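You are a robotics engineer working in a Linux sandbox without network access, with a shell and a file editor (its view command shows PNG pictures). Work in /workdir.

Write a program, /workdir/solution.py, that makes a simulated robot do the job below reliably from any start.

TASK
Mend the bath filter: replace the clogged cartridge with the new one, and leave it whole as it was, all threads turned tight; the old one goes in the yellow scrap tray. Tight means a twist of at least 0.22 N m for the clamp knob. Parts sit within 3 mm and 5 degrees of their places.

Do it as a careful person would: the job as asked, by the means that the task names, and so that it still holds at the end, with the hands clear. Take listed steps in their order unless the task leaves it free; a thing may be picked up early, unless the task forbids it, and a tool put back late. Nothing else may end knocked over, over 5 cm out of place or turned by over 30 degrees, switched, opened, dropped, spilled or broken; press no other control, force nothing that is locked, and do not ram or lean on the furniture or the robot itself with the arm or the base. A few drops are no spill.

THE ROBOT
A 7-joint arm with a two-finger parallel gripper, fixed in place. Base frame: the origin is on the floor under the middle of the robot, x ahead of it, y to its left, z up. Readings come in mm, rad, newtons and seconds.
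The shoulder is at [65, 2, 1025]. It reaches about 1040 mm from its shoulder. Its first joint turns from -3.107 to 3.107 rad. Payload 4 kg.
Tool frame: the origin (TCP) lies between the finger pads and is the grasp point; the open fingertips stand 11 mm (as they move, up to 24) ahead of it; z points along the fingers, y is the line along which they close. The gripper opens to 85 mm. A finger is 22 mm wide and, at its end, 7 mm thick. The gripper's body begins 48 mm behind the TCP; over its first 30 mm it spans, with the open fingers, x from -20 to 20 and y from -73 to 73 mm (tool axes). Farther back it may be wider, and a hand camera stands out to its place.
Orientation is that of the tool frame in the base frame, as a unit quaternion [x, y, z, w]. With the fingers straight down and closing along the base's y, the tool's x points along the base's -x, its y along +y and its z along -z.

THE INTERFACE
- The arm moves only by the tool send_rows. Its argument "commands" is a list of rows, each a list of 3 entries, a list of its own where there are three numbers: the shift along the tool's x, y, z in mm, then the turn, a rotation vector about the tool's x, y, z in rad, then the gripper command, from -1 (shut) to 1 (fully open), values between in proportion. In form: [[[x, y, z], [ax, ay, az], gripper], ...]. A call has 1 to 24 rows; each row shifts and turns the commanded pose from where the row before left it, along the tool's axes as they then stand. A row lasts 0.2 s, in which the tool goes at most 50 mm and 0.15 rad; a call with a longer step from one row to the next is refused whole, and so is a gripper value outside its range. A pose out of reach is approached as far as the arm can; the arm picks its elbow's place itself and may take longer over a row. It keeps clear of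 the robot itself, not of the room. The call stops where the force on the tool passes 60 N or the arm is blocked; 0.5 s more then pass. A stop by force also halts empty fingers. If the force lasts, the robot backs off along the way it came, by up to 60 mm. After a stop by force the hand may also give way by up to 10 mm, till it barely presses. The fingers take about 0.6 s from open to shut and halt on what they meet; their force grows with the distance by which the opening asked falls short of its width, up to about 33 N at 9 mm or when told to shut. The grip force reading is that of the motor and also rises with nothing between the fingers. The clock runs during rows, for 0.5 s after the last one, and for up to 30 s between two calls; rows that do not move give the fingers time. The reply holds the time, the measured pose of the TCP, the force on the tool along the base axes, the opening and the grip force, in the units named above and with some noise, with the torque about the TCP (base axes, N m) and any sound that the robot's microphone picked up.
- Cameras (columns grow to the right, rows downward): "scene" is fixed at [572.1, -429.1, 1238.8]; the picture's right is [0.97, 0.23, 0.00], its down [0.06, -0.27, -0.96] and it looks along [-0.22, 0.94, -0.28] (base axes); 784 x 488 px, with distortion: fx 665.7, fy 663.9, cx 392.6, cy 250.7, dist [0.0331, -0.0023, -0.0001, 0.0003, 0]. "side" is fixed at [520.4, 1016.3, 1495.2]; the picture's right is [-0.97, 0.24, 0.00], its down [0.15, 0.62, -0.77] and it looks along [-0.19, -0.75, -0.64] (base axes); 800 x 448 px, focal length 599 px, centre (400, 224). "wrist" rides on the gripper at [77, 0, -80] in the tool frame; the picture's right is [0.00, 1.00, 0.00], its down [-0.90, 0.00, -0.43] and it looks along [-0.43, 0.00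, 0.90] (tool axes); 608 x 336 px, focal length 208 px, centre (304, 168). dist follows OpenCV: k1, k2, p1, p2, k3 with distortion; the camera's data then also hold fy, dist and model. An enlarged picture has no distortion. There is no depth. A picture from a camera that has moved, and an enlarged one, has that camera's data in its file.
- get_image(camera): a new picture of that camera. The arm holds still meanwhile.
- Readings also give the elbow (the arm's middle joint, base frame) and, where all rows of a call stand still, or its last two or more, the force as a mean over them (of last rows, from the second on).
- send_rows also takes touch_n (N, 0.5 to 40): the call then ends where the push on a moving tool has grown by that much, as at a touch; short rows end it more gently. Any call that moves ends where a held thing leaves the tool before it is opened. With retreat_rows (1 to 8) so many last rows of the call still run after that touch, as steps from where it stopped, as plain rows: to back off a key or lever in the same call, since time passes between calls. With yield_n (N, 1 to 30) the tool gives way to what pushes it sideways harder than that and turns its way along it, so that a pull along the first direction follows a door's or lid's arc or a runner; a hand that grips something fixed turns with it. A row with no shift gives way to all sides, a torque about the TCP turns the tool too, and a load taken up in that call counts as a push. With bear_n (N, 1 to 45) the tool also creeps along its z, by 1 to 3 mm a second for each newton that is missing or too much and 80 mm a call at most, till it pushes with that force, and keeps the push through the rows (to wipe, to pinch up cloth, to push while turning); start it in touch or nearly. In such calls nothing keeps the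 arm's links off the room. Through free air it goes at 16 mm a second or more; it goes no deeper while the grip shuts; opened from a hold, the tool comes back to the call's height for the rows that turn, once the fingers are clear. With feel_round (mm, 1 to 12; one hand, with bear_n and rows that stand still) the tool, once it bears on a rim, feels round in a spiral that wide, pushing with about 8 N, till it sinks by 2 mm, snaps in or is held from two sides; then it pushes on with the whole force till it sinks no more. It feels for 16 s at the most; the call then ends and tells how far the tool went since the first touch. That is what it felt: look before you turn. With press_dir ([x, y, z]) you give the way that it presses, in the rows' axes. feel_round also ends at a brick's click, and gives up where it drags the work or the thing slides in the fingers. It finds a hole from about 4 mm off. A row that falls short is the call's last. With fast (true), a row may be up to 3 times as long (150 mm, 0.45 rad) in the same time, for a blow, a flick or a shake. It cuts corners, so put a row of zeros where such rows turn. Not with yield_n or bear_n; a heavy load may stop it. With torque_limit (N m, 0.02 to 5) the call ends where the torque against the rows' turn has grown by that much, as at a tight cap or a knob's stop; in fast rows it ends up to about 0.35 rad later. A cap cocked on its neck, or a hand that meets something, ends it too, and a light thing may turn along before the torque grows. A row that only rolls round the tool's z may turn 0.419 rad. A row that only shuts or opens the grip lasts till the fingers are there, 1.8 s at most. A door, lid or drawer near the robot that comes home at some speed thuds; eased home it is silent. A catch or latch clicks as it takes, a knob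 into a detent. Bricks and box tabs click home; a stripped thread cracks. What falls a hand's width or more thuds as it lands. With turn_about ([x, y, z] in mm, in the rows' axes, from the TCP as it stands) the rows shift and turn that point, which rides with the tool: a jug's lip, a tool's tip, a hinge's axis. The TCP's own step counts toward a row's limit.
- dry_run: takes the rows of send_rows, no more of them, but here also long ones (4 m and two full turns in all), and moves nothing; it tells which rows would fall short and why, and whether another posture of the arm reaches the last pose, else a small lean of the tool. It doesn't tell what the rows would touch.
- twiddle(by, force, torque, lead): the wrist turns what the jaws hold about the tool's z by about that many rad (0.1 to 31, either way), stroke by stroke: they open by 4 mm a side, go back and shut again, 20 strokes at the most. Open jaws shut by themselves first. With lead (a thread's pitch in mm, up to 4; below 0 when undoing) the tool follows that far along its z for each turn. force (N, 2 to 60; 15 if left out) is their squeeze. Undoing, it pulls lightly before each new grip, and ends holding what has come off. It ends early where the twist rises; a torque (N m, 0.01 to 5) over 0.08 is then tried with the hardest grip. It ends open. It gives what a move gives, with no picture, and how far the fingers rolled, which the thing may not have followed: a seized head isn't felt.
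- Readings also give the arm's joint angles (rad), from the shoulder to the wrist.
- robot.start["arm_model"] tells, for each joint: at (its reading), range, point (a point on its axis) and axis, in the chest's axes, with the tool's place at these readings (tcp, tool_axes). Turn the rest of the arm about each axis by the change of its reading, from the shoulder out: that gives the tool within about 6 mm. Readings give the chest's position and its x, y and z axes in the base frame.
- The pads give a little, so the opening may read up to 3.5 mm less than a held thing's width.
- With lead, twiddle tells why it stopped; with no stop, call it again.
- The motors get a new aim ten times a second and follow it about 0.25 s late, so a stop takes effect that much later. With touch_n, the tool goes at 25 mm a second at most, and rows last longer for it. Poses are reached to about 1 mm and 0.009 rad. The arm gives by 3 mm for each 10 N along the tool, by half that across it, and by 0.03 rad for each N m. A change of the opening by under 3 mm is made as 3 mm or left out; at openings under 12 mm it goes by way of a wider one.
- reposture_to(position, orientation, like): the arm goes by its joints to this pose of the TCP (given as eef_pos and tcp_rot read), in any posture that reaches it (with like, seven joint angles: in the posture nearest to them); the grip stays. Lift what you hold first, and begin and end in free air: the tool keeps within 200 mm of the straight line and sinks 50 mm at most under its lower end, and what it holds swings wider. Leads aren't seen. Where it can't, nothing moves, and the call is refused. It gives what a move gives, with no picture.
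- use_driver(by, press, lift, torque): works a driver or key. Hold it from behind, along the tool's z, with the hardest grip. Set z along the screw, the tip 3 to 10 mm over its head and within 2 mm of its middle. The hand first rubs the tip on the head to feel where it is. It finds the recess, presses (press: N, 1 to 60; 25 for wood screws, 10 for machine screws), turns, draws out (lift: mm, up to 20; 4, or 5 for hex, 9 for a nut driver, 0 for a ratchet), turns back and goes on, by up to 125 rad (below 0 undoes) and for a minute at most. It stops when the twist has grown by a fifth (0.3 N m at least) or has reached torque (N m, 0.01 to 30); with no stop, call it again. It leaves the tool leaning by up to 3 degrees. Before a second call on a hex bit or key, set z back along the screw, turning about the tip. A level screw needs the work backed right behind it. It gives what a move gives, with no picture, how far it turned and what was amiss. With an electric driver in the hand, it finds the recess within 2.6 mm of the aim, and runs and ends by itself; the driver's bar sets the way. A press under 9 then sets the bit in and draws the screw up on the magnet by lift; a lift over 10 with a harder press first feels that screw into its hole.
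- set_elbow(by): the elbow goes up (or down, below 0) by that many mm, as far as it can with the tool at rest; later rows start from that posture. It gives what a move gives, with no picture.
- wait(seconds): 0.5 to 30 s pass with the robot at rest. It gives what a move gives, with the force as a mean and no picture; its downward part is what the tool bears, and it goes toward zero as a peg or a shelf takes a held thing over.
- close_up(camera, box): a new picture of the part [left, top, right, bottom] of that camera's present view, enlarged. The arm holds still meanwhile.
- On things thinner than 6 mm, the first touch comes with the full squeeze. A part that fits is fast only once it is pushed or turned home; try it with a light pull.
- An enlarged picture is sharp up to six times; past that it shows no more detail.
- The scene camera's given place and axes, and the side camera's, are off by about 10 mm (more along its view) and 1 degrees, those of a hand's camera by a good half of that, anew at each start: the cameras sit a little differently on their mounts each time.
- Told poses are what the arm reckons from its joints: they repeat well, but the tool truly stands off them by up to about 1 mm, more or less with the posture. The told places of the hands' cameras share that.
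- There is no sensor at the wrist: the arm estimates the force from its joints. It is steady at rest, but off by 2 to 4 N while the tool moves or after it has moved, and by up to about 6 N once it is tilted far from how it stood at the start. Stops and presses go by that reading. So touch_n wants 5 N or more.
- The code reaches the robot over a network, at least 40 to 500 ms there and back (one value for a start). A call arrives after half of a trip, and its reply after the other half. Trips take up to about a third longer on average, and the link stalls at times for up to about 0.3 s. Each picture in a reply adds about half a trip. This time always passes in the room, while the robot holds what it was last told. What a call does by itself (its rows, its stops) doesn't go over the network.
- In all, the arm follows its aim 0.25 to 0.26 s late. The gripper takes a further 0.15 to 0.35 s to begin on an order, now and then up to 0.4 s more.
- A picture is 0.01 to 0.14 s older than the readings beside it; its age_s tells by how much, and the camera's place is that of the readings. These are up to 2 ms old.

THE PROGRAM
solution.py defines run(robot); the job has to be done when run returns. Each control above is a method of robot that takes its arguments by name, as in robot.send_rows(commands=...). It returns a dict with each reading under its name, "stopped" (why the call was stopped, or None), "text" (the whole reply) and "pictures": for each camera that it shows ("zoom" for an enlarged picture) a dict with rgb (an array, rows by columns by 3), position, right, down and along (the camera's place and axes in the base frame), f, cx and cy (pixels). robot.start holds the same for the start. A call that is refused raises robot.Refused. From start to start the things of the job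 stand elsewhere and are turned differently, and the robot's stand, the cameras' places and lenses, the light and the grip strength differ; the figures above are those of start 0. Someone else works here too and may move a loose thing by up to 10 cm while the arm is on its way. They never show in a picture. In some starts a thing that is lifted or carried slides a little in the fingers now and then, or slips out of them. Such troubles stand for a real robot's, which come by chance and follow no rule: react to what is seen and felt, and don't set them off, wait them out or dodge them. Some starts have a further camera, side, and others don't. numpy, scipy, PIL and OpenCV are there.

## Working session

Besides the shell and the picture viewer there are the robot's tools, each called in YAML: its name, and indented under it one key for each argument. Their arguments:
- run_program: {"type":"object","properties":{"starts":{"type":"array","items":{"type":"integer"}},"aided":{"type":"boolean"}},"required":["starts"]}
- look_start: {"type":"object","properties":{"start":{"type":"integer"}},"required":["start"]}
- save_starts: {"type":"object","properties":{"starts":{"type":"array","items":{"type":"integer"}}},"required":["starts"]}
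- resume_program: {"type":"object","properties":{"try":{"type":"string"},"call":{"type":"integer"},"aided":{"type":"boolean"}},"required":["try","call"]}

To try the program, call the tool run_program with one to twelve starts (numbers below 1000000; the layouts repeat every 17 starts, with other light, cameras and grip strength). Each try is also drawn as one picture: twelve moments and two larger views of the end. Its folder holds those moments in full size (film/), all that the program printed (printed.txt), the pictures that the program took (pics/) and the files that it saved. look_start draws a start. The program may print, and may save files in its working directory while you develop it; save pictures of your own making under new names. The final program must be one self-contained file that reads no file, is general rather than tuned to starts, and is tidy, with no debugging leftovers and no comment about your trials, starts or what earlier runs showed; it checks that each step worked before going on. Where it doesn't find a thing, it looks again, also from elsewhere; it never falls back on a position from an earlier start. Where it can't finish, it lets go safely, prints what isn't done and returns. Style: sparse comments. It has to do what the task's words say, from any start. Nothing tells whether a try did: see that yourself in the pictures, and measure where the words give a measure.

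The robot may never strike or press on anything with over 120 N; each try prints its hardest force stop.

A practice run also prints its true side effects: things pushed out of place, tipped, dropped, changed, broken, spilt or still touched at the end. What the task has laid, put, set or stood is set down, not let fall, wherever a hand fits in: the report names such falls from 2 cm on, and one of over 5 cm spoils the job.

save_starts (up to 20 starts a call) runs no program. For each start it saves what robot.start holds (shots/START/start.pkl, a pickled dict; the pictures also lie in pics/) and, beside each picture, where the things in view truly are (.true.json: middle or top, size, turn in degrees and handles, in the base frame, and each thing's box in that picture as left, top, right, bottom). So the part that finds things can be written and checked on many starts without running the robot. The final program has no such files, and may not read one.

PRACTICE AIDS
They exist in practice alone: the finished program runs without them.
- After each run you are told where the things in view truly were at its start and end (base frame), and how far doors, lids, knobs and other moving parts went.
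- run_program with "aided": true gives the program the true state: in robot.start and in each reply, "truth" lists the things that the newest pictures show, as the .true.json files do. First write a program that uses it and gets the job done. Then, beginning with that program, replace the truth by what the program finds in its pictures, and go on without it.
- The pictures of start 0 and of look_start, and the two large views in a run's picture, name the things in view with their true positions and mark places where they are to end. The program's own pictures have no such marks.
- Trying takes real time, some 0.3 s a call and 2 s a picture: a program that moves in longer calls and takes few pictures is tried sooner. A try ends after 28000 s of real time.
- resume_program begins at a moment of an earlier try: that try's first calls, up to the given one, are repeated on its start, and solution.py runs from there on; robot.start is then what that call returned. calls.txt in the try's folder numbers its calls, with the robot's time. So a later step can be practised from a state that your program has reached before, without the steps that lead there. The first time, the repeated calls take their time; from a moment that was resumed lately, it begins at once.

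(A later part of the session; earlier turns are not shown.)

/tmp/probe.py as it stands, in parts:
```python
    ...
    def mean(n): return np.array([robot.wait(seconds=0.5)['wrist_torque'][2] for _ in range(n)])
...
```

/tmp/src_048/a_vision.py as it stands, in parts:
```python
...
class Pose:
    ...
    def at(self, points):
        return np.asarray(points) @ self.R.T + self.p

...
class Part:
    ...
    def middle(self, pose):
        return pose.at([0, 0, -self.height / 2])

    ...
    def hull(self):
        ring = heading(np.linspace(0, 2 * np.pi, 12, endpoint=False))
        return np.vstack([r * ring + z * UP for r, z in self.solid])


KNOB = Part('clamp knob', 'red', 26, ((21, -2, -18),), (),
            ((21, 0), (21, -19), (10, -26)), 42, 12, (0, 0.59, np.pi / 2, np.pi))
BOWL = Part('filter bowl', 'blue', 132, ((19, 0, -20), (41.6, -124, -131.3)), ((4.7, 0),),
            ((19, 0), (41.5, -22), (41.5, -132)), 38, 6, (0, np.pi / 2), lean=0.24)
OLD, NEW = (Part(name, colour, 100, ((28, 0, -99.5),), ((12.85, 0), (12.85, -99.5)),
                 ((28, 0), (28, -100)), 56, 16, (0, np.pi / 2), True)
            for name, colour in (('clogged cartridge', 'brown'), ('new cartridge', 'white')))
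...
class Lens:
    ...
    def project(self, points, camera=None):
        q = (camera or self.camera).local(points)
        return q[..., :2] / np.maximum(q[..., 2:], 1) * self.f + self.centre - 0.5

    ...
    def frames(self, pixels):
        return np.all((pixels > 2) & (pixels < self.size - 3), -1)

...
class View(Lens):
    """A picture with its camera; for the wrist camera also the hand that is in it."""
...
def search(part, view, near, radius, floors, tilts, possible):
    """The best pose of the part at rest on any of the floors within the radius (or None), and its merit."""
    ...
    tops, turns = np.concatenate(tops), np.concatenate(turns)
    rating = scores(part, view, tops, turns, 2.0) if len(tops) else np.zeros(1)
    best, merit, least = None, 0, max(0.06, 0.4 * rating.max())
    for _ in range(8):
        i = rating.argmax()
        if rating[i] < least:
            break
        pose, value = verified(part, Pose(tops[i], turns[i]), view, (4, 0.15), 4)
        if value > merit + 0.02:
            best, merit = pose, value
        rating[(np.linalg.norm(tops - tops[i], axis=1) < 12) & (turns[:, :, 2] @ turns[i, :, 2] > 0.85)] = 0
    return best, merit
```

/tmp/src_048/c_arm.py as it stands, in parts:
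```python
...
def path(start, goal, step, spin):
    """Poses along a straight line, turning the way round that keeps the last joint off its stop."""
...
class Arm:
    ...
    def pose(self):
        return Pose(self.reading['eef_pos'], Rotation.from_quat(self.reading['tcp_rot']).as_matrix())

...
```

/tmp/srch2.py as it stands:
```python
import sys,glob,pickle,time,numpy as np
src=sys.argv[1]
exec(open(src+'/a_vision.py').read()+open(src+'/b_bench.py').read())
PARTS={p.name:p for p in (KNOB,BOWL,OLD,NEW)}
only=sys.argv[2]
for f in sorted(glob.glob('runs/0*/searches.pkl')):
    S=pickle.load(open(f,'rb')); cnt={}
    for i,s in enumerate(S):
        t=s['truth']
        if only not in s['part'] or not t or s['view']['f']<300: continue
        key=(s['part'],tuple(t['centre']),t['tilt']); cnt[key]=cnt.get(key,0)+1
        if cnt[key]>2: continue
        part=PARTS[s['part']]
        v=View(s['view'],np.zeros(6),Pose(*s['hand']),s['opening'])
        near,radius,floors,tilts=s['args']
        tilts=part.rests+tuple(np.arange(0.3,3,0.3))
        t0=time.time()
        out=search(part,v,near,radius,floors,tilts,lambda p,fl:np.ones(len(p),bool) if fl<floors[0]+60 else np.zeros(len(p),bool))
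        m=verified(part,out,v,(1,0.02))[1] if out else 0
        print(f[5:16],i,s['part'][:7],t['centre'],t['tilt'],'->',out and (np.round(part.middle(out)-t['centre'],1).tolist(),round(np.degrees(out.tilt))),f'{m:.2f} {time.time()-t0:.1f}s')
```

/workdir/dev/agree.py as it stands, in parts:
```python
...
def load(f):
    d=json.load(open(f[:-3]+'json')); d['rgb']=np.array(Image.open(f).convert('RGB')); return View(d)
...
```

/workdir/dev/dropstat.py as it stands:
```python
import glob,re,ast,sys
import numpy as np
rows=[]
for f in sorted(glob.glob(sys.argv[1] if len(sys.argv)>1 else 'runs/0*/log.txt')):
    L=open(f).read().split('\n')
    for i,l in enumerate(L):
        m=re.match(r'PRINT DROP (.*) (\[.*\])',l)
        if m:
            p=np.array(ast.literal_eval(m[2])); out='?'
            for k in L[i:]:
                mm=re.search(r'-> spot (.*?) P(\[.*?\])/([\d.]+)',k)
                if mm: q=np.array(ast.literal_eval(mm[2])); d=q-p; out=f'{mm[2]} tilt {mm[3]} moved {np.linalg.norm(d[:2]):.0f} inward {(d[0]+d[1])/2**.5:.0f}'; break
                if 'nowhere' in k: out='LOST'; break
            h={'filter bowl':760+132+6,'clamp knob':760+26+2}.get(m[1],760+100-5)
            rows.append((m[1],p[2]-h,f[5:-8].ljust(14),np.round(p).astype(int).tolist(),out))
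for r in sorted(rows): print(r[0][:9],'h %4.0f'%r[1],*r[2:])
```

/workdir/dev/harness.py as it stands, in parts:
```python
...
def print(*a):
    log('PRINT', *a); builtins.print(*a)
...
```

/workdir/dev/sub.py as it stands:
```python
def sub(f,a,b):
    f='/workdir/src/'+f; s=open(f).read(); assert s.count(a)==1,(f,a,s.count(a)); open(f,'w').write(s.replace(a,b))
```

```bash
cd /workdir; cat src/d_job.py
```

```text
# ---------------------------------------------------------------- the job

PITCH = 1.25
FLAT = np.pi / 12       # the knob is gripped this far round from a lobe, and from there every 30 degrees
ANY_TILT = tuple(np.arange(0.3, 3, 0.3))
CAUTIONS = (45, 7), (20, 7), (0, 7), (0, 0)     # the height given to unknown things, and the margin kept from all


def station(point):
    """A pose from which the wrist camera overlooks the bench round the point."""
    azimuth = bearing(point)
    out = np.clip(apart(point, SHOULDER) - 40, 400, 650)
    return within_reach(Pose(SHOULDER * [1, 1, 0] + out * heading(azimuth) + (point[2] + 370) * UP, aim(azimuth, 0.36)))


def grasp(part, spin, lean):
    """The tool's pose in the part's frame, with the pads on the part's axis."""
    R = aim(spin, lean)
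    return Pose(-(part.grip - 4 * abs(np.sin(lean))) * UP - (fingertip(part.width) - 8) * R[:, 2], R)


def opening_for(part):
    return min(1.5 * part.width, 85)


def hand_round(part):
    return np.vstack([hand_points(opening_for(part)), hand_points(part.width)])


def rests(part, hold):
    """Poses over the origin in which the held part can be let go, the most upright first."""
    tool, hand = hold.inverse(), hand_round(part)
    hinge = unit(tool.R[:, 1] * [1, 1, 0])
    for tilt in part.rests:
        turns = [turn(side * tilt * hinge) for side in (1, -1)]
        R = min(turns, key=lambda R: R[2] @ tool.axis)
        pose = Pose(part.height / 2 * R[:, 2] * [1, 1, 0] + part.rise(tilt) * UP, R)
        if (pose @ tool).at(hand)[:, 2].min() > 2:
            yield pose


def upright(pose):
    return Pose(pose.p, swing(pose.axis, UP) @ pose.R)


class Job:
    def __init__(self, robot):
        self.arm, self.bench = Arm(robot), None
        self.held = None                      # the part in the fingers
        self.hold = self.first_hold = None    # its pose in the tool's frame, now and when it was gripped
        self.blocked = []                     # grasps that came to nothing
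        self.troubles = Mishap, robot.Refused

    # ------------------------------------------------------------ finding things

    def sight_knob(self, camera, near=None):
        """The knob on the filter, as this camera sees it, and the close-up that shows it."""
        wide = self.arm.look(camera)
        for guess in red_patches(wide):
            if has_blue_under(wide, guess) if near is None else np.linalg.norm(guess - near) < 100:
                view = self.arm.look(camera, wide.box(guess, 34))
                for top in red_patches(view):
                    pose, merit = verified(KNOB, Pose(top), view, (100, 0.01))
                    agrees = np.linalg.norm(pose.p - guess) < 0.3 * np.linalg.norm(pose.p - view.camera.p)
                    if merit > 0.6 and agrees and apart(pose.p, SHOULDER) < 900:
                        return pose, view
        return None, None

    def find_filter(self):
        arm = self.arm
        level = max(arm.pose.p[2], 1130) - 370
        for azimuth in (None, 0.2, 0.8, 1.4, -0.4, -1.0):
            if azimuth is not None:
                arm.reposture(station(SHOULDER * [1, 1, 0] + 500 * heading(azimuth) + level * UP))
            for camera in arm.cameras:
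                knob, _ = self.sight_knob(camera)
                if knob:
                    arm.reposture(station(np.r_[knob.p[:2], max(knob.p[2] - KNOB_TOP, level - 30)]))
                    knob, _ = self.sight_knob('wrist', knob.p)
                if knob:
                    return knob
        raise Mishap('the filter is nowhere to be seen')

    def calibrate(self):
        """Views of the knob from all round give both its place and how the wrist camera sits."""
        knob = self.find_filter()
        self.arm.balance_colours()
        views, tops = [], []
        for lean, roll, height in ((0.4, 0, 110), (0, 0, 60), (0, 2, 35), (0, -2, 35), (0, 0, 35)):
            self.arm.move(within_reach(Pose(knob.p + height * UP, aim(bearing(knob.p), lean, roll))))
            seen, view = self.sight_knob('wrist', knob.p)
            if seen and np.linalg.norm(seen.p - knob.p) < 40:
                views.append(view)
                tops.append(seen.p)
                A = np.block([[np.eye(3), -v.told.R] for v in views] + [[np.zeros((3, 3)), 0.15 * np.eye(3)]])
                knob = Pose(np.linalg.lstsq(A, np.r_[np.ravel(tops), 0, 0, 0], rcond=None)[0][:3], seen.R)
        self.arm.move(within_reach(self.arm.pose.shifted(100 * UP)))
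        if len(views) < 4:
            raise Mishap('the knob was lost from sight')
        knob, share, mount = refine(KNOB, upright(knob), views, (20, 0.003), (12, 10, 8, 5, 3, 1.5, 1, 1), True)
        if share < 0.8:
            raise Mishap('the views of the knob disagree')
        self.arm.mount, self.bench = mount, Bench(knob.p - KNOB_TOP * UP)

    def survey(self):
        bench, trays = self.bench, []
        across = heading(bearing(bench.foot) + np.pi / 2)
        for side in (0, 230, -230):
            self.travel(station(bench.foot + side * across))
            view = self.arm.look()
            bench.note(view)
            trays.append(bench.find_tray(view, bench.foot, 550))
        bench.tray = max(trays, key=lambda found: found[1])[0]
        if not bench.tray:
            self.locate_tray(bench.foot, 550)
        self.locate(NEW, bench.foot, 450)
        bench.clear_away(NEW)

    def inspect(self, part, guess):
        """The part's exact pose if it is still about where it was, else None."""
        view = self.arm.close_up(part.middle(guess), part.height / 2 + 20)
        pose, merit = verified(part, guess, view, (10, 0.03))
        return pose if merit else None

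    def spot(self, part, near, radius, tilts):
        bench, reach = self.bench, part.height / 2 + 20
        floors = bench.z + np.array(FLOORS[part])
        guess, _ = search(part, self.arm.look(), near, radius, floors, tilts, bench.bears)
        if not guess:
            return None
        view = self.arm.close_up(part.middle(guess), reach + 10)
        pose, merit = search(part, view, part.middle(guess), reach, floors, part.rests, bench.bears)
        if merit < 0.65:
            leaning, better = search(part, view, part.middle(guess), reach, floors, ANY_TILT, bench.bears)
            if better > max(merit + 0.15, 0.5) and abs(leaning.axis[2]) < 0.98:
                return leaning
        return upright(pose) if pose and pose.tilt < 0.15 else pose

    def look_round(self, near):
        """Go to one station after another, giving the place that each overlooks."""
        near = np.r_[near[:2], self.bench.z]
        for place in [near] + [near + 200 * heading(bearing(near) + a) for a in (1.6, -1.6, 3.1, 0)]:
            self.travel(station(place))
            if not self.held:
                self.arm.grip(85)
            yield place

    def locate(self, part, near, radius=300):
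        for tilts in (part.rests, part.rests + ANY_TILT):
            for place in self.look_round(near):
                pose = self.spot(part, place, radius, tilts)
                if pose:
                    return self.bench.record(part, pose)
        raise Mishap(f'the {part.name} is nowhere to be seen')

    def locate_tray(self, near, radius=200):
        for _ in self.look_round(near):
            tray, _ = self.bench.find_tray(self.arm.look(), near, radius)
            if tray:
                self.bench.tray = tray
                return
        raise Mishap('the scrap tray is nowhere to be seen')

    # ------------------------------------------------------------ getting about

    def gap(self, tools, body, relief):
        points = np.concatenate([tool.at(body) for tool in tools])
        return np.min(points[:, 2] - self.bench.lookup(relief, points))

    def route(self, goal):
        """Up, across and down to the goal, no higher than it takes; None if there is no way."""
        start, body, over_all = self.arm.pose, hand_points(self.arm.opening), self.bench.z + STUD_TOP + 20
        if self.held:
            body, over_all = np.vstack([body, self.hold.at(self.held.hull())]), over_all + self.held.height
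        relief = np.maximum(grown(self.bench.relief(self.held), 20), self.bench.z + 25)
        first, last = (min(self.gap([end], body, relief) - 1, 10) for end in (start, goal))
        for z in min(max(start.p[2], goal.p[2]), over_all) + np.arange(0, 300, 15):
            up, down = climb(start, z), climb(goal, z)[::-1]
            across = [within_reach(pose) for pose in path(up[-1], down[0], 100, 0.4)[:-1] if excess(pose) > 0]
            way = [*up, *across, *down, goal]
            legs = zip([start, *way], way, [first] * len(up) + [10] * (len(across) + 1) + [last] * len(down))
            if all(self.gap(path(p, q, 15, 0.2), body, relief) >= need for p, q, need in legs):
                return way

    def travel(self, goal):
        """Go to a goal high over the bench, and take up the usual posture there."""
        with suppress(Mishap):
            self.arm.move(*self.route(goal) or [])
        if self.arm.pose.p[2] < self.bench.z + 280:
            raise Mishap('there is no clear way up')
        self.arm.reposture(goal)

    def follow(self, way, force=12):
        """Go along the way, its last leg gently."""
        self.arm.move(*way[:-1])
        if self.arm.touch(way[-1], force):
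            raise Mishap('something is in the way')

    def plan(self, part, tools, rise, cautions=CAUTIONS[:1]):
        """The first of these tool poses that is clear and within reach, and the way to a point above it."""
        hand = hand_round(part)
        for clutter, margin in cautions:
            relief = grown(self.bench.relief(part, clutter), margin)
            for tool in tools:
                over = tool.shifted(rise * UP)
                if excess(over) < 0 and abs(roll_of(tool)) < 2.7 and self.gap([tool], hand, relief) > 1.5:
                    way = self.route(over)
                    if way and self.arm.can_follow([*way, tool]):
                        return tool, way
        raise Mishap(f'the hand has no room for the {part.name}')

    # ------------------------------------------------------------ picking up

    def upright_grasps(self, part, pose, roll):
        first = FLAT if part is KNOB else bearing(pose.p) - yaw_of(pose.R)
        over_stud = Pose(self.bench.foot + (STUD_TOP + part.height + 15) * UP)
        for lean in np.arange(0, 0.8, 0.06):
            if excess(over_stud @ grasp(part, bearing(over_stud.p), lean)) < (0 if part is KNOB else -5):
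                for spin in first + np.arange(12) * np.pi / 6:
                    tool = self.off_floor(part, pose, spin, lean)
                    if tool:
                        yield abs(roll_of(tool) - roll) + (30 if part is KNOB else 4) * abs(lean - part.lean), tool

    def toppled_grasps(self, part, pose):
        """Grasps that share the turn to a more upright rest between picking up and setting down."""
        skyward = np.arctan2(pose.R[2, 1], pose.R[2, 0])
        spins = skyward + np.array([0, np.pi]) if 0.8 < pose.tilt < 2.85 else FLAT + np.arange(12) * np.pi / 6
        for spin in spins:
            for lean in np.linspace(-1, 1, 63) * (np.pi if part is KNOB else 1.75):
                tool = self.off_floor(part, pose, spin, lean)
                rest = tool and next(rests(part, tool.inverse() @ pose), None)
                if rest:
                    last = rest @ pose.inverse() @ tool
                    leaning = (np.pi - tool.tilt) ** 2 + (np.pi - last.tilt) ** 2
                    stretch = max(excess(tool.shifted(part.height * UP)), 0)
                    yield 3 * rest.tilt + leaning + 0.1 * abs(roll_of(tool)) + 0.02 * stretch, tool

    def off_floor(self, part, pose, spin, lean):
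        """The grasp, raised a little if the fingers would touch what the part rests on; None if that won't do."""
        tool = pose @ grasp(part, spin, lean)
        floor = max(self.bench.z, pose.p[2] - part.rise(pose.tilt))
        lack = floor + 2.5 - tool.at(hand_round(part))[:, 2].min()
        if lack < 8 and not any(tool.is_near(other, 15, 0.35) for other in self.blocked):
            return tool.shifted(max(lack, 0) * UP)

    def grasps(self, part, pose, roll):
        """Tool poses that hold the part, the handiest first, and last those from which something hides it."""
        if pose.tilt < 0.15:
            rated = self.upright_grasps(part, pose, roll)
        else:
            ends = [pose] + [part.reversed(pose)] * part.reversible
            rated = [entry for end in ends for entry in self.toppled_grasps(part, end)]
        relief = grown(self.bench.relief(part, 0), 8)

        def hidden(tool):
            sight = np.linspace(tool.at(self.arm.eye.p) + 40 * UP, part.middle(pose), 30)[:24]
            return np.any(sight[:, 2] < self.bench.lookup(relief, sight))

        return [tool for _, tool in sorted(rated, key=lambda entry: (hidden(entry[1]), entry[0]))]

    def approach(self, part, roll=0.0):
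        """Bring the open fingers round the part, making sure on the way that it is still there."""
        arm, pose = self.arm, self.bench.poses[part]
        arm.grip(opening_for(part))
        rise = 32 if pose.tilt < 0.15 else part.radius + 45
        tool, way = self.plan(part, self.grasps(part, pose, roll), rise, CAUTIONS)
        self.follow(way)
        for height, descend in ((rise, False), (0, True), (0, False)):
            seen = self.inspect(part, pose)
            if not seen or np.linalg.norm(seen.p - pose.p) > (12 if height else 5):
                self.blocked.append(tool)
                raise Mishap(f'the {part.name} is not where it was')
            tool, pose = tool.shifted(seen.p - pose.p), seen
            self.bench.record(part, pose)
            if not descend:
                arm.settle(tool.shifted(height * UP))
            elif arm.touch(tool, 8):
                self.blocked.append(tool)
                raise Mishap(f'the fingers met something by the {part.name}')

    def holds(self, part):
        return abs(self.arm.opening - part.width) < 6 and self.arm.reading['gripper_force'] > 5

    def shut_on(self, part):
        self.arm.grip(0)
        if not self.holds(part):
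            raise Mishap(f'the fingers missed the {part.name}')

    def raise_clear(self):
        pose = self.arm.pose @ self.hold
        rise = self.bench.z + STUD_TOP + 12 + self.held.height - pose.p[2]
        self.arm.move(self.arm.pose.shifted(np.clip(rise, 0, 200 if self.bench.on_stud(pose) else 25) * UP), step=15)

    def lift(self, part):
        pose = self.bench.poses[part]
        if part.reversible and np.linalg.norm(pose.p - self.arm.pose.p) > part.height / 2:
            pose = self.bench.poses[part] = part.reversed(pose)
        self.held, self.hold = part, self.arm.pose.inverse() @ pose
        self.check_hold()
        self.first_hold = self.hold
        self.raise_clear()
        self.secure()

    def secure(self):
        """Put the part back if it has slid so far that it may fall."""
        part, origin = self.held, self.bench.poses[self.held]
        self.check_hold()
        if np.linalg.norm(self.hold.p - self.first_hold.p) > part.grip - 1 and apart(origin.p, self.arm.pose.p) < 60:
            if self.bench.on_stud(origin):
                self.lower_over_stud(origin, 0)
                self.release()
            else:
                self.set_down(origin)
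            raise Mishap(f'the {part.name} slid in the fingers')

    def check_hold(self):
        """See how the part now sits in the fingers; returns its pose."""
        part, guess = self.held, self.arm.pose @ self.hold
        if not self.holds(part):
            raise Mishap(f'the {part.name} slipped out')
        view = self.arm.close_up(part.middle(guess), part.height / 2 + 20)
        fits = [verified(part, guess.shifted(-slide * UP), view, (8, 0.08)) for slide in (0, 6, 12)]
        pose, merit = max(fits, key=lambda fit: fit[1])
        if merit:
            self.hold = self.arm.pose.inverse() @ pose
        return self.arm.pose @ self.hold

    def take(self, part):
        """Get the part into a grip that is fit for the job, standing it up first if need be."""
        for _ in range(6):
            if not self.held:
                self.approach(part)
                self.shut_on(part)
                self.lift(part)
            lean = np.pi - self.hold.tilt
            if self.bench.poses[part].tilt < 0.15 and (part is not KNOB or lean < 0.12):
                return
            self.park()
            self.travel(station(self.bench.foot))
        raise Mishap(f'there is no good grip on the {part.name}')

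    # ------------------------------------------------------------ putting down

    def carry(self, spots, rise, poses=None, roll=0.0):
        """Carry the held part to above the first spot that will do, and return the pose that it is to have there."""
        part, held, tools = self.held, self.hold.inverse(), []
        for pose in poses or [Pose(part.height * UP)]:
            for spot in spots:
                first = roll - roll_of(pose.shifted(spot) @ held)
                tools += [Pose(spot, turn((first + extra) * UP)) @ pose @ held
                          for extra in sorted(np.arange(-2.5, 2.6, 0.5), key=abs)]
        tool, way = self.plan(part, tools, rise)
        goal = tool @ self.hold
        while way[0].p[2] > self.arm.pose.p[2] + 20:
            self.arm.move(way.pop(0))
            self.secure()
        self.follow(way)
        return goal

    def tool_for(self, goal, height):
        now = self.arm.pose @ self.hold
        return Pose(goal.p + height * UP, swing(now.axis, goal.axis) @ now.R) @ self.hold.inverse()

    def line_up(self, goal, height):
        """Lower the held part to that height over the goal, correcting for how it sits in the fingers."""
        self.arm.settle(self.tool_for(goal, self.check_hold().p[2] - goal.p[2]))
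        if (self.arm.pose @ self.hold).p[2] - goal.p[2] > height + 4:
            self.follow([self.tool_for(goal, height)], 8)
            self.check_hold()
            self.arm.settle(self.tool_for(goal, height))

    def touch_down(self, goal, allowed):
        """Lower the held part till it bears; True if that is at the goal's height."""
        for _ in range(2):
            self.arm.touch(self.tool_for(goal, -6), 6)
            if self.check_hold().p[2] - goal.p[2] < allowed:
                return True
            if self.arm.reading['force'][2] > 4:
                break
        return False

    def release(self):
        part = self.held
        self.bench.poses[part] = self.arm.pose @ self.hold
        self.held = None
        self.open_and_withdraw(part)

    def open_and_withdraw(self, part):
        self.arm.grip(opening_for(part))
        self.arm.move(within_reach(self.arm.pose.shifted(40 * UP)), step=20)
        pose = self.inspect(part, self.bench.poses[part])
        if not pose:
            raise Mishap(f'the {part.name} did not stay put')
        self.bench.record(part, pose)

    def set_down(self, goal):
        self.line_up(goal, 12)
        if not self.touch_down(goal, 5):
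            raise Mishap(f'something is in the way of the {self.held.name}')
        self.release()

    def park(self):
        part = self.held
        self.set_down(self.carry(list(self.bench.free_spots(part)), 35, list(rests(part, self.hold))))

    def lower_over_stud(self, goal, short):
        """Lower the held part from above the stud till it is at most that far short of the goal."""
        self.line_up(goal, 26)
        if not self.touch_down(goal, short + 3.5):
            self.arm.send([[STILL, STILL, -1]] * 2, bear_n=8, feel_round=5, press_dir=(-self.arm.pose.R[2]).tolist())
            if self.check_hold().p[2] - goal.p[2] > short + 3.5:
                raise Mishap(f'the {self.held.name} did not go home')

    def bring_to_stud(self, roll=0.0, short=0.0):
        above = self.carry([self.bench.foot + (STUD_TOP + 15) * UP], 0, roll=roll)
        self.lower_over_stud(Pose(self.bench.seat(self.held).p, above.R), short)

    def put_aside(self, part):
        self.take(part)
        self.park()

    def fit(self, part):
        self.take(part)
        self.bring_to_stud()
        self.release()
        if not self.bench.is_seated(part):
            raise Mishap(f'the {part.name} does not sit right')

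    def is_scrapped(self, part):
        bench = self.bench
        if self.held or bench.on_stud(bench.poses[part]):
            return False
        self.locate_tray(bench.tray.p)
        if not self.inspect(part, bench.poses[part]):
            self.locate(part, bench.poses[part].p)
        return bench.in_tray(part)

    def scrap(self, part):
        bench = self.bench
        for _ in range(3):
            if self.is_scrapped(part):
                return
            self.take(part)
            goal = self.carry([bench.tray.p + 4 * UP], TRAY_TOP + 25)
            tray, _ = bench.find_tray(self.arm.look(), bench.tray.p, 150)
            if not tray or apart(tray.p, bench.tray.p) > 20:
                self.locate_tray(bench.tray.p)
                goal = self.carry([bench.tray.p + 4 * UP], TRAY_TOP + 25)
            self.set_down(goal)
        raise Mishap(f'the {part.name} is not in the tray')

    # ------------------------------------------------------------ the knob's thread

    def knob_is_on(self):
        return not self.held and self.bench.on_stud(self.bench.poses[KNOB])

    def seize_knob(self, roll):
        """Roll back round the knob and grip two of its flats; gives its height over its seat."""
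        arm = self.arm
        arm.grip(opening_for(KNOB) - 6)
        for angle in (roll, 0):
            arm.roll(roll_of(arm.pose) - angle)
            knob = self.inspect(KNOB, self.bench.poses[KNOB])
            if knob:
                break
        if not knob or not self.bench.on_stud(knob):
            raise Mishap('the knob is not on the stud')
        knob = upright(knob)
        self.bench.record(KNOB, knob)
        spin = bearing(knob.p) + roll - yaw_of(knob.R)
        arm.settle(knob @ grasp(KNOB, spin - wrap(spin - FLAT, np.pi / 6), 0))
        self.shut_on(KNOB)
        return knob.p[2] - self.bench.seat(KNOB).p[2]

    def knob_is_free(self):
        """A light pull, which is undone if the thread holds."""
        z = self.arm.pose.p[2]
        self.arm.shift(-5)
        if self.arm.pose.p[2] - z > 3 and self.arm.reading['force'][2] > -4:
            return True
        self.arm.shift(5)
        return False

    def undo_knob(self):
        self.approach(KNOB, -np.pi / 2)
        for _ in range(30):
            risen = self.seize_knob(-np.pi / 2)
            self.arm.roll(-np.pi)
            self.arm.shift(-PITCH / 2)
            if risen > 3 and self.knob_is_free():
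                self.bench.poses[KNOB] = self.bench.poses[KNOB].shifted(5 * UP)
                return self.lift(KNOB)
        raise Mishap('the knob does not come off')

    def start_thread(self):
        arm = self.arm
        self.bring_to_stud(roll=2, short=6.5)
        for _ in range(3):
            stud = arm.pose.inverse() @ upright(arm.pose @ self.hold)
            arm.roll(roll_of(arm.pose) + 2, 0.14, stud, bear_n=6)
            arm.shift(-2.5)
            if not self.knob_is_free():
                self.bench.poses[KNOB], self.held = self.check_hold(), None
                return
            arm.roll(-4, 0.14, stud)
            self.touch_down(self.bench.seat(KNOB), 10)
        raise Mishap('the thread does not take')

    def bear_on_knob(self, roll):
        """Seize the knob and push on it lightly, which keeps the filter's base from turning along."""
        proud = self.seize_knob(roll)
        self.arm.shift(3 if proud < 2 else 1)
        return proud

    def run_down(self):
        for _ in range(30):
            proud = self.bear_on_knob(np.pi / 2)
            if self.arm.roll(np.pi, 0.4 if proud > 2 else 0.06, torque_limit=0.45) and proud < 2:
                return
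        raise Mishap('the knob does not go home')

    def turn_tight(self):
        """Turn on in small steps; True once the twist has stayed high, or the knob lags behind the pads' full grip."""
        arm, hard_steps = self.arm, 0
        self.bear_on_knob(1.0)
        gripped = arm.pose.inverse() @ self.bench.poses[KNOB]
        for _ in range(20):
            arm.roll(0.09, 0.035)
            hard_steps += arm.reading['wrist_torque'][2] > 0.35
            expected = arm.pose @ gripped
            knob = self.inspect(KNOB, expected) or expected
            if hard_steps == 4 or wrap(yaw_of(knob.R @ expected.R.T), np.pi / 3) > 0.13:
                self.bench.poses[KNOB] = knob
                return True
        return False

    def remove_knob(self, knob):
        if self.knob_is_on():
            self.undo_knob()
        self.put_aside(knob)

    def refit_knob(self, knob):
        if self.knob_is_on():
            self.approach(knob, np.pi / 2)
        else:
            self.take(knob)
            self.start_thread()
        self.run_down()
        if not any(self.turn_tight() for _ in range(3)):
            raise Mishap('the knob still turns freely')
        self.open_and_withdraw(knob)
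        if not self.bench.is_seated(knob):
            raise Mishap('the knob does not sit right')

    # ------------------------------------------------------------ the whole

    def recover(self, part):
        """After a mishap: get clear, and find the part again unless it is still in the fingers."""
        if self.held and self.holds(self.held):
            self.bench.avoid(self.arm.pose.p)
            return self.raise_clear()
        lost, self.held = self.held, None
        self.arm.grip(opening_for(part))
        self.locate(part, self.arm.pose.p if lost else self.bench.poses[part].p)

    def persist(self, step, *parts):
        """Try a step again and again; True once it is done."""
        for tries in range(10):
            try:
                if tries and parts:
                    self.recover(*parts)
                step(*parts)
                return True
            except self.troubles as mishap:
                print(f'Mishap: {mishap}.')
        return False

    def stand_back(self):
        """Set down whatever is still held, and take the hand out of the way."""
        arm = self.arm
        with suppress(*self.troubles):
            if self.held:
                self.park()
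        with suppress(*self.troubles):
            if self.held and self.holds(self.held):
                arm.touch(arm.pose.shifted((self.bench.z - arm.pose.p[2]) * UP), 6)
            self.held = None
            arm.grip(max(arm.opening + 15, 60))
            self.travel(station(self.bench.foot))


def run(robot):
    job = Job(robot)
    steps = [('finding the filter', job.calibrate),
             ('finding the tray and the new cartridge', job.survey),
             ('taking the knob off', job.remove_knob, KNOB),
             ('taking the bowl off', job.put_aside, BOWL),
             ('scrapping the clogged cartridge', job.scrap, OLD),
             ('fitting the new cartridge', job.fit, NEW),
             ('fitting the bowl', job.fit, BOWL),
             ('screwing the knob on tight', job.refit_knob, KNOB),
             ('checking the scrap tray', job.scrap, OLD)]
    while steps and job.persist(*steps[0][1:]):
        steps.pop(0)
    if job.bench:
        job.stand_back()
    print('Not done: ' + ', '.join(step[0] for step in steps) if steps else 'The filter is mended.')
```

```bash
cd /workdir; python3 dev/dropstat.py 'runs/049*/log.txt'; cat dev/drops.py; cat dev/srch2.py; ls runs | tail -14
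```

```text
filter bo h   88 049_start1425  [284, 708, 986] [297.2, 697.5, 892.4] tilt 0.0 moved 17 inward 2
filter bo h  159 049_start1420  [328, 583, 1057] [326.4, 584.0, 891.4] tilt 0.0 moved 2 inward -0
filter bo h  193 049_start1417  [318, 588, 1091] [307.2, 781.2, 802.2] tilt 89.6 moved 194 inward 129
filter bo h  193 049_start1425  [296, 633, 1091] [427.3, 547.1, 801.3] tilt 87.5 moved 157 inward 32
filter bo h  194 049_start1413  [264, 660, 1092] [261.3, 815.9, 801.3] tilt 89.0 moved 156 inward 108
filter bo h  194 049_start1415  [484, 500, 1092] [485.6, 741.9, 793.4] tilt 93.0 moved 242 inward 172
filter bo h  194 049_start1416  [368, 618, 1092] [546.3, 829.9, 801.2] tilt 89.8 moved 277 inward 276
filter bo h  194 049_start1418  [409, 530, 1092] [233.0, 712.4, 802.3] tilt 90.1 moved 253 inward 5
filter bo h  194 049_start1420  [325, 582, 1092] [191.4, 833.0, 798.2] tilt 91.0 moved 284 inward 83
filter bo h  195 049_start1411  [379, 581, 1093] LOST
filter bo h  195 049_start1412  [400, 411, 1093] [410.0, 705.6, 802.8] tilt 92.7 moved 295 inward 215
filter bo h  195 049_start1413  [376, 561, 1093] [509.8, 468.1, 800.5] tilt 91.2 moved 163 inward 29
filter bo h  195 049_start1423  [442, 474, 1093] [718.5, 443.2, 803.9] tilt 88.4 moved 278 inward 174
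filter bo h  196 049_start1427  [387, 378, 1094] [582.7, 485.7, 803.4] tilt 88.0 moved 223 inward 215


# ================= dev: deliberate drops
import random
JOB = []
_init = Job.__init__
def init(self, robot): _init(self, robot); JOB.append(self)
Job.__init__ = init
SAVED = []
_search = search
def search(part, view, *a):
    out = _search(part, view, *a)
    if DROPPED:
        SAVED.append(dict(part=part.name, view=dict(rgb=view.raw, position=view.camera.p, right=view.camera.R[:, 0], down=view.camera.R[:, 1], along=view.camera.R[:, 2], f=view.f, cx=view.centre[0], cy=view.centre[1]), hand=(view.hand.p, view.hand.R), opening=view.opening, args=a[:4], truth=TRUTH.get(part.name), out=out[0] and (out[0].p, out[0].R)))
        pickle.dump(SAVED, open('searches.pkl', 'wb'))
    return out
_vinit = View.__init__
def vinit(self, picture, *a): _vinit(self, picture, *a); self.raw = np.uint8(np.minimum(picture['rgb'] * (a[1] if len(a) > 1 else 1), 255))
View.__init__ = vinit
DROPPED = []
_carry, _send = Job.carry, Arm.send
STATE = dict(left=None, n=0)
def carry(self, *a, **k):
    if 'rng' not in STATE:
        STATE['rng'] = random.Random(int(self.arm.cameras['scene']['rgb'].sum()) + SEED)
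        STATE['plan'] = set(STATE['rng'].sample(range(1, 5), DROPS)) | ALWAYS
    step = STEP[0]
    if step in STATE['plan'] and self.bench.poses[self.held].tilt < 0.15:
        STATE['plan'].discard(step); STATE['left'] = STATE['rng'].randint(1, 12)
    try: return _carry(self, *a, **k)
    finally: STATE['left'] = None
def send(self, rows, **limits):
    if STATE['left'] is None or limits: return _send(self, rows, **limits)
    if len(rows) <= STATE['left']:
        STATE['left'] -= len(rows); return _send(self, rows)
    k, STATE['left'] = STATE['left'], None
    part = JOB[0].held
    g = min(part.width + 12, 85) / 42.5 - 1
    _send(self, rows[:k] + [[r[0], r[1], g] for r in rows[k:k + 3]])
    _send(self, [[STILL, STILL, -1]])
    DROPPED.append(part.name); print('DROP', part.name, r1(self.pose.p, 0))
    raise Mishap('test drop')
Job.carry, Arm.send = carry, send
STEP = [-3]
_persist = Job.persist
def persist(self, *a): STEP[0] += 1; return _persist(self, *a)
Job.persist = persist
import sys,glob,pickle,time,numpy as np
exec(open('src/a_vision.py').read()+open('src/b_bench.py').read())
ANY_TILT = tuple(np.arange(0.3, 3, 0.3))
PARTS={p.name:p for p in (KNOB,BOWL,OLD,NEW)}
f,foot,n=sys.argv[1],np.array(eval(sys.argv[2])),int(sys.argv[3])
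S=pickle.load(open(f'runs/{f}/searches.pkl','rb'))
S=[s for s in S if s['part']=='filter bowl']
for i,s in enumerate(S[:n]):
    t=s['truth']; part=BOWL
    v=View(s['view'],np.zeros(6),1.0,Pose(*s['hand']),s['opening'])
    near,radius,floors,tilts=s['args']
    if sys.argv[4]=='odd': floors=np.r_[floors,floors[0]+np.array([65,90,115])]; tilts=ANY_TILT
    t0=time.time()
    out,m=search(part,v,near,radius,floors,tilts,lambda p,fl:np.ones(len(p),bool) if fl==floors[0] else apart(p,foot)<130)
    print(i,round(s['view']['f']),len(tilts),t['centre'],t['tilt'],'->',out and (np.round(part.middle(out)-t['centre'],1).tolist(),round(np.degrees(out.tilt))),f'{m:.2f} {time.time()-t0:.1f}s')
048_start1425
048_start1426
049_start1411
049_start1412
049_start1413
049_start1415
049_start1416
049_start1417
049_start1418
049_start1419
049_start1420
049_start1423
049_start1425
049_start1427
```

```bash
cd /workdir; cat dev/harness.py; cat dev/srch.py; cat dev/sub.py; cat build.sh
```

```text
# ================= dev harness
import pickle, time, traceback, builtins
LOG = open('log.txt', 'w')
TRUTH = {}
T0 = time.time()
def log(*a):
    LOG.write(' '.join(str(x) for x in a) + '\n'); LOG.flush()
def print(*a):
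    log('PRINT', *a); builtins.print(*a)
def r1(x, n=1): return np.round(np.array(x, float), n).tolist()
def fmt(x):
    if isinstance(x, Pose): return f'P{r1(x.p)}/{np.degrees(x.tilt):.1f}'
    if isinstance(x, Part): return x.name
    if isinstance(x, np.ndarray): return str(r1(x, 2)) if x.size < 8 else 'arr'
    if isinstance(x, (list, tuple)): return '(' + ' '.join(fmt(y) for y in x[:3]) + ')'
    if isinstance(x, (float, np.floating)): return f'{x:.2f}'
    if isinstance(x, View): return 'view'
    return str(x)[:60]
class Spy:
    def __init__(s, robot):
        s.r = robot; s.start = robot.start; s.Refused = robot.Refused; s.n = 0; s.pics = 0; s.base = None
        for t in robot.start.get('truth', []): TRUTH[t['name']] = t
    def __getattr__(s, name):
        def call(**kw):
            try: l = getattr(s.r, name)(**kw)
            except s.Refused as e:
                log('   REFUSED', name, e); raise
            s.n += 1
            for t in l.get('truth') or []: TRUTH[t['name']] = t
            b = TRUTH.get('filter base')
            if b and (b['centre'], b['yaw']) != getattr(s, 'base', None) : s.base = (b['centre'], b['yaw']); log('BASE', s.base)
            opts = {k: v for k, v in kw.items() if k not in ('commands', 'orientation', 'like')}
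            if name in ('get_image', 'close_up'):
                s.pics += 1; log(f'   #{s.n} pic{s.pics}', opts)
            elif name == 'dry_run': log(f'   #{s.n} dry', l['text'][:150])
            elif name != 'wait':
                extra = [k[:60] + ':' + str(v)[:110] for k, v in l.items() if k not in ('stopped', 'text', 'time', 'eef_pos', 'tcp_rot', 'force', 'wrist_torque', 'opening', 'gripper_force', 'joint angles', 'elbow', 'chest position', 'chest axes', 'truth', 'pictures', 'mean force') and not k.startswith(('joints allow', 'stopped'))]
                log(f'   #{s.n}', name[:4], len(kw.get('commands', [])), opts or '', 't', l['time'], l['eef_pos'], 'F', l['force'], l['wrist_torque'][2], 'o', l['opening'], l['gripper_force'], 'j', r1(l['joint angles']), (l['stopped'] or '')[:70], *extra)
            return l
        return call
def err(part, pose):
    t = TRUTH.get(part.name)
    if not t or not isinstance(pose, Pose): return ''
    return f"ERR {r1(pose.at([0, 0, -part.height / 2]) - t['centre'])} tilt {t['tilt']} yaw {t['yaw']}"
def trace(cls, name):
    f = getattr(cls, name)
    def g(self, *a, **k):
        if name not in QUIET: log(name, *[fmt(x) for x in a])
        try: out = f(self, *a, **k)
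        except Mishap as e:
            log(' !!', name, e); raise
        part = a[0] if a and isinstance(a[0], Part) else getattr(self, 'held', None)
        if out is not None or name in QUIET: log(' ->', name, fmt(part), fmt(out), err(part, out) if part else '', *MERIT[-1:] * (name in QUIET))
        if name == 'calibrate': log('FOOT', r1(self.bench.foot), 'mount', r1(self.arm.mount, 3), 'gains', r1(self.arm.gains, 3), err(KNOB, self.bench.seat(KNOB)))
        if name == 'survey':
            log('TRAY', fmt(self.bench.tray), TRUTH.get('yellow scrap tray'))
            cv2.imwrite('relief.png', np.uint8(np.clip((self.bench.relief() - self.bench.z) * 2, 0, 255))[::-1])
        return out
    setattr(cls, name, g)
QUIET = ('inspect', 'check_hold', 'spot')
MERIT = []
_verified = verified
def verified(*a, **k):
    out = _verified(*a, **k); c = colour_match(a[0], a[2], out[0].p[None], out[0].R[None])[0]; MERIT.append(f'm{out[1]:.2f}c{c:.2f}'); MERIT[:] = [' '.join(' '.join(MERIT).split()[-3:])]; return out
for n in ('sight_knob calibrate survey inspect spot locate approach lift check_hold take carry touch_down release park scrap bring_to_stud lower_over_stud secure fit '
          'seize_knob knob_is_free undo_knob start_thread refit_knob turn_tight recover is_scrapped locate_tray stand_back').split():
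    if hasattr(Job, n): trace(Job, n)
_run = run
def run(robot):
    spy = Spy(robot)
    try: _run(spy)
    except Exception:
        log(traceback.format_exc()); builtins.print(traceback.format_exc()[-600:])
    log('END', TRUTH, 'calls', spy.n, 'pics', spy.pics, 'cpu', time.process_time(), 'real', time.time() - T0)
import sys,glob,pickle,time,numpy as np
src=sys.argv[1]
exec(open(src+'/a_vision.py').read()+open(src+'/b_bench.py').read())
PARTS={p.name:p for p in (KNOB,BOWL,OLD,NEW)}
only=sys.argv[2]
for f in sorted(glob.glob('runs/0*/searches.pkl')):
    S=pickle.load(open(f,'rb')); cnt={}
    for i,s in enumerate(S):
        t=s['truth']
        if only not in s['part'] or not t or s['view']['f']<300: continue
        key=(s['part'],tuple(t['centre']),t['tilt']); cnt[key]=cnt.get(key,0)+1
        if cnt[key]>2: continue
        part=PARTS[s['part']]
        v=View(s['view'],np.zeros(6),Pose(*s['hand']),s['opening'])
        near,radius,floors,tilts=s['args']
        if len(tilts)<=4: tilts=part.rests
        t0=time.time()
        out=search(part,v,near,radius,floors,tilts,lambda p,fl:np.ones(len(p),bool) if fl<floors[0]+60 else np.zeros(len(p),bool))[0]
        m=verified(part,out,v,(1,0.02))[1] if out else 0
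        print(f[5:16],i,s['part'][:7],t['centre'],t['tilt'],'->',out and (np.round(part.middle(out)-t['centre'],1).tolist(),round(np.degrees(out.tilt))),f'{m:.2f} {time.time()-t0:.1f}s')
def sub(f,a,b):
    f='/workdir/src/'+f; s=open(f).read(); assert s.count(a)==1,(f,a,s.count(a)); open(f,'w').write(s.replace(a,b))
#!/bin/bash
cd /workdir
cat src/a_vision.py src/b_bench.py src/c_arm.py src/d_job.py "$@" > solution.py && python -c "import ast;ast.parse(open('solution.py').read())" && wc -l solution.py
```

```bash
cd /workdir; cat > dev/srch3.py <<'EOF'
import sys,glob,pickle,time,numpy as np
from multiprocessing import Pool
src=sys.argv[1]
exec(open(src+'/a_vision.py').read()+open(src+'/b_bench.py').read())
cv2.setNumThreads(1)
PARTS={p.name:p for p in (KNOB,BOWL,OLD,NEW)}
only=sys.argv[2]
def do(f):
    S=pickle.load(open(f,'rb')); cnt={}; L=[]
    for i,s in enumerate(S):
        t=s['truth']
        if only not in s['part'] or not t: continue
        key=(s['part'],tuple(t['centre']),t['tilt'],s['view']['f']<300,len(s['args'][3])>4); cnt[key]=cnt.get(key,0)+1
        if cnt[key]>2 or len(s['args'][3])>4: continue
        part=PARTS[s['part']]
        v=View(s['view'],np.zeros(6),1.0,Pose(*s['hand']),s['opening'])
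        near,radius,floors,tilts=s['args']
        tilts=part.rests
        t0=time.time()
        out,m=search(part,v,near,radius,floors,tilts,lambda p,fl:np.ones(len(p),bool) if fl<floors[0]+5 else np.zeros(len(p),bool))
        L.append(f"{f[5:18]} {i:2d} f{s['view']['f']:.0f} {s['part'][:7]} {t['centre']} {t['tilt']} -> {out and (np.round(part.middle(out)-t['centre']).tolist(),round(np.degrees(out.tilt)),np.round(out.axis,1).tolist())} {m:.2f}")
    return L
with Pool(6) as p:
    for L in p.imap(do,sorted(glob.glob(sys.argv[3]))):
        for l in L: print(l)
EOF
nproc; python dev/srch3.py src bowl 'runs/049*/searches.pkl' > /tmp/s_old.txt
python - <<'EOF'
import sys; sys.path.insert(0,'dev')
from sub import sub
sub('a_vision.py', """        if value > merit + 0.02:""", """        value *= np.mean(view.frames(view.project(pose.at(part.hull())))) ** 2
        if value > merit + 0.02:""")
EOF
python dev/srch3.py src bowl 'runs/049*/searches.pkl' > /tmp/s_new.txt; cat /tmp/s_old.txt; diff /tmp/s_old.txt /tmp/s_new.txt | grep '^>'
```

```text
2
049_start1411  0 f208 filter  [446.0, 1053.0, 800.0] 90 -> None 0.00
049_start1411  1 f208 filter  [446.0, 1053.0, 800.0] 90 -> None 0.00
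049_start1412  0 f208 filter  [355.0, 681.0, 800.0] 90 -> ([-6.0, 2.0, -1.0], 90, [0.9, 0.4, -0.0]) 0.70
049_start1412  1 f740 filter  [355.0, 681.0, 800.0] 90 -> ([-5.0, -2.0, 6.0], 93, [0.9, 0.4, -0.0]) 0.54
049_start1412  3 f208 filter  [355.0, 681.0, 800.0] 90 -> ([-2.0, 0.0, 1.0], 91, [0.9, 0.4, -0.0]) 0.60
049_start1412  4 f749 filter  [355.0, 681.0, 800.0] 90 -> ([104.0, 44.0, 2.0], 95, [-0.9, -0.4, -0.1]) 0.58
049_start1413  0 f208 filter  [467.0, 520.0, 804.0] 90 -> ([3.0, -1.0, -10.0], 87, [0.6, -0.8, 0.1]) 0.50
049_start1413  1 f749 filter  [467.0, 520.0, 804.0] 90 -> ([1.0, -1.0, -2.0], 91, [0.6, -0.8, -0.0]) 0.36
049_start1413  3 f208 filter  [467.0, 520.0, 804.0] 90 -> ([1.0, -2.0, -2.0], 89, [0.6, -0.8, 0.0]) 0.65
049_start1413  4 f737 filter  [467.0, 520.0, 804.0] 90 -> ([71.0, -88.0, -2.0], 91, [-0.6, 0.8, -0.0]) 0.57
049_start1413 15 f208 filter  [261.0, 773.0, 800.0] 90 -> ([1.0, 1.0, -8.0], 89, [-0.0, 1.0, 0.0]) 0.72
049_start1413 16 f737 filter  [261.0, 773.0, 800.0] 90 -> ([0.0, 109.0, 0.0], 89, [0.0, -1.0, 0.0]) 0.75
049_start1413 17 f208 filter  [261.0, 773.0, 800.0] 90 -> ([1.0, -0.0, -7.0], 88, [-0.0, 1.0, 0.0]) 0.79
049_start1413 18 f736 filter  [261.0, 773.0, 800.0] 90 -> ([0.0, 109.0, 0.0], 89, [0.0, -1.0, 0.0]) 0.77
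049_start1415  0 f208 filter  [535.0, 706.0, 802.0] 92 -> ([5.0, -1.0, -8.0], 91, [-0.8, 0.6, -0.0]) 0.78
049_start1415  1 f728 filter  [535.0, 706.0, 802.0] 92 -> ([5.0, -2.0, -5.0], 93, [-0.8, 0.6, -0.1]) 0.65
049_start1415  2 f208 filter  [535.0, 706.0, 802.0] 92 -> ([4.0, -3.0, -5.0], 91, [-0.8, 0.6, -0.0]) 0.86
049_start1415  3 f737 filter  [535.0, 706.0, 802.0] 92 -> ([4.0, -3.0, -5.0], 91, [-0.8, 0.6, -0.0]) 0.64
049_start1416  0 f208 filter  [487.0, 865.0, 800.0] 90 -> ([3.0, -1.0, 0.0], 89, [0.9, -0.5, 0.0]) 0.80
049_start1416  1 f721 filter  [487.0, 865.0, 800.0] 90 -> ([3.0, 0.0, 1.0], 90, [0.8, -0.5, 0.0]) 0.51
049_start1416  3 f208 filter  [487.0, 865.0, 800.0] 90 -> ([1.0, -3.0, 4.0], 94, [0.9, -0.5, -0.1]) 0.77
049_start1416  4 f711 filter  [487.0, 865.0, 800.0] 90 -> ([99.0, -56.0, -1.0], 87, [-0.9, 0.5, 0.0]) 0.56
049_start1417  0 f208 filter  [309.0, 737.0, 800.0] 90 -> ([-1.0, -0.0, -0.0], 91, [-0.0, 1.0, -0.0]) 0.86
049_start1417  1 f736 filter  [309.0, 737.0, 800.0] 90 -> ([-3.0, 110.0, 2.0], 90, [0.0, -1.0, 0.0]) 0.82
049_start1417  2 f208 filter  [309.0, 737.0, 800.0] 90 -> ([-1.0, -0.0, -1.0], 90, [-0.0, 1.0, -0.0]) 0.96
049_start1417  3 f744 filter  [309.0, 737.0, 800.0] 90 -> ([-3.0, 111.0, 1.0], 89, [0.0, -1.0, 0.0]) 0.80
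049_start1418  0 f208 filter  [169.0, 737.0, 800.0] 90 -> ([4.0, 1.0, 3.0], 90, [0.9, -0.4, 0.0]) 0.76
049_start1418  1 f744 filter  [169.0, 737.0, 800.0] 90 -> ([3.0, 1.0, 2.0], 90, [0.9, -0.4, -0.0]) 0.76
049_start1418  2 f208 filter  [169.0, 737.0, 800.0] 90 -> ([1.0, -2.0, -0.0], 90, [0.9, -0.4, 0.0]) 0.82
049_start1418  3 f745 filter  [169.0, 737.0, 800.0] 90 -> ([1.0, -2.0, 0.0], 89, [0.9, -0.4, 0.0]) 0.67
049_start1420  0 f208 filter  [172.0, 895.0, 801.0] 91 -> ([1.0, 2.0, -3.0], 91, [0.3, -1.0, -0.0]) 0.88
049_start1420  1 f704 filter  [172.0, 895.0, 801.0] 91 -> ([2.0, 2.0, -2.0], 91, [0.3, -1.0, -0.0]) 0.79
049_start1420  2 f208 filter  [399.0, 564.0, 826.0] 0 -> ([-3.0, 1.0, 0.0], 2, [0.0, -0.0, 1.0]) 0.76
049_start1420  3 f684 filter  [399.0, 564.0, 826.0] 0 -> ([-1.0, -0.0, 0.0], 0, [0.0, 0.0, 1.0]) 0.84
049_start1420  4 f208 filter  [327.0, 584.0, 826.0] 0 -> ([-3.0, 1.0, -1.0], 2, [0.0, -0.0, 1.0]) 0.70
049_start1420  5 f686 filter  [327.0, 584.0, 826.0] 0 -> ([-2.0, 2.0, -0.0], 2, [0.0, -0.0, 1.0]) 0.69
049_start1423  0 f208 filter  [694.0, 487.0, 804.0] 90 -> ([5.0, -4.0, -5.0], 89, [0.5, -0.9, 0.0]) 0.78
049_start1423  1 f728 filter  [694.0, 487.0, 804.0] 90 -> ([56.0, -102.0, -2.0], 88, [-0.5, 0.9, 0.0]) 0.75
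049_start1423  2 f208 filter  [694.0, 487.0, 804.0] 90 -> ([3.0, -2.0, -4.0], 90, [0.5, -0.9, 0.0]) 0.85
049_start1423  3 f736 filter  [694.0, 487.0, 804.0] 90 -> ([2.0, -3.0, -0.0], 89, [0.5, -0.9, 0.0]) 0.66
049_start1425  0 f208 filter  [366.0, 570.0, 804.0] 90 -> ([-1.0, 1.0, -4.0], 89, [0.9, -0.4, 0.0]) 0.48
049_start1425  1 f744 filter  [366.0, 570.0, 804.0] 90 -> ([-0.0, 1.0, -6.0], 87, [0.9, -0.4, 0.0]) 0.34
049_start1425  3 f208 filter  [366.0, 570.0, 804.0] 90 -> ([-2.0, 0.0, -1.0], 90, [0.9, -0.4, -0.0]) 0.68
049_start1425  4 f740 filter  [366.0, 570.0, 804.0] 90 -> ([-2.0, 0.0, 1.0], 89, [0.9, -0.4, 0.0]) 0.60
049_start1425  6 f208 filter  [299.0, 697.0, 826.0] 0 -> ([-4.0, 0.0, -1.0], 2, [0.0, 0.0, 1.0]) 0.85
049_start1425  7 f693 filter  [299.0, 697.0, 826.0] 0 -> ([-2.0, 1.0, 0.0], 1, [0.0, -0.0, 1.0]) 0.75
049_start1427  0 f208 filter  [566.0, 528.0, 804.0] 90 -> ([4.0, 2.0, -5.0], 92, [0.4, -0.9, -0.0]) 0.72
049_start1427  1 f707 filter  [566.0, 528.0, 804.0] 90 -> ([45.0, -102.0, -3.0], 88, [-0.4, 0.9, 0.0]) 0.54
049_start1427  3 f208 filter  [568.0, 531.0, 804.0] 90 -> ([-6.0, -3.0, -4.0], 91, [0.5, -0.9, -0.0]) 0.60
049_start1427  4 f736 filter  [568.0, 531.0, 804.0] 90 -> ([47.0, -101.0, -3.0], 88, [-0.4, 0.9, 0.0]) 0.60
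049_start1427  6 f208 filter  [570.0, 534.0, 804.0] 90 -> ([-6.0, -3.0, -4.0], 92, [0.5, -0.9, -0.0]) 0.62
049_start1427  7 f737 filter  [570.0, 534.0, 804.0] 90 -> ([-1.0, -0.0, -8.0], 90, [0.4, -0.9, -0.0]) 0.65
> 049_start1412  4 f749 filter  [355.0, 681.0, 800.0] 90 -> ([104.0, 44.0, 2.0], 95, [-0.9, -0.4, -0.1]) 0.26
> 049_start1413  4 f737 filter  [467.0, 520.0, 804.0] 90 -> ([0.0, -1.0, -0.0], 89, [0.6, -0.8, 0.0]) 0.54
> 049_start1413 16 f737 filter  [261.0, 773.0, 800.0] 90 -> ([1.0, -2.0, -0.0], 91, [-0.0, 1.0, -0.0]) 0.64
> 049_start1413 18 f736 filter  [261.0, 773.0, 800.0] 90 -> ([1.0, -1.0, -1.0], 91, [-0.0, 1.0, -0.0]) 0.61
> 049_start1416  0 f208 filter  [487.0, 865.0, 800.0] 90 -> ([3.0, -1.0, 0.0], 89, [0.9, -0.5, 0.0]) 0.49
> 049_start1416  1 f721 filter  [487.0, 865.0, 800.0] 90 -> ([3.0, 0.0, 1.0], 90, [0.8, -0.5, 0.0]) 0.31
> 049_start1416  3 f208 filter  [487.0, 865.0, 800.0] 90 -> ([1.0, -3.0, 4.0], 94, [0.9, -0.5, -0.1]) 0.47
> 049_start1416  4 f711 filter  [487.0, 865.0, 800.0] 90 -> ([1.0, -3.0, 2.0], 93, [0.9, -0.5, -0.1]) 0.35
> 049_start1417  1 f736 filter  [309.0, 737.0, 800.0] 90 -> ([-1.0, -1.0, 1.0], 90, [-0.0, 1.0, -0.0]) 0.62
> 049_start1417  3 f744 filter  [309.0, 737.0, 800.0] 90 -> ([-2.0, -0.0, -1.0], 90, [-0.0, 1.0, 0.0]) 0.69
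> 049_start1420  0 f208 filter  [172.0, 895.0, 801.0] 91 -> ([1.0, 2.0, -3.0], 91, [0.3, -1.0, -0.0]) 0.61
> 049_start1420  1 f704 filter  [172.0, 895.0, 801.0] 91 -> ([2.0, 2.0, -2.0], 91, [0.3, -1.0, -0.0]) 0.55
> 049_start1423  1 f728 filter  [694.0, 487.0, 804.0] 90 -> ([3.0, -4.0, -0.0], 91, [0.5, -0.9, -0.0]) 0.70
> 049_start1427  0 f208 filter  [566.0, 528.0, 804.0] 90 -> ([1.0, 0.0, -6.0], 90, [0.4, -0.9, -0.0]) 0.60
> 049_start1427  1 f707 filter  [566.0, 528.0, 804.0] 90 -> ([45.0, -102.0, -3.0], 88, [-0.4, 0.9, 0.0]) 0.43
> 049_start1427  4 f736 filter  [568.0, 531.0, 804.0] 90 -> ([-3.0, -0.0, -8.0], 91, [0.5, -0.9, -0.0]) 0.51
```

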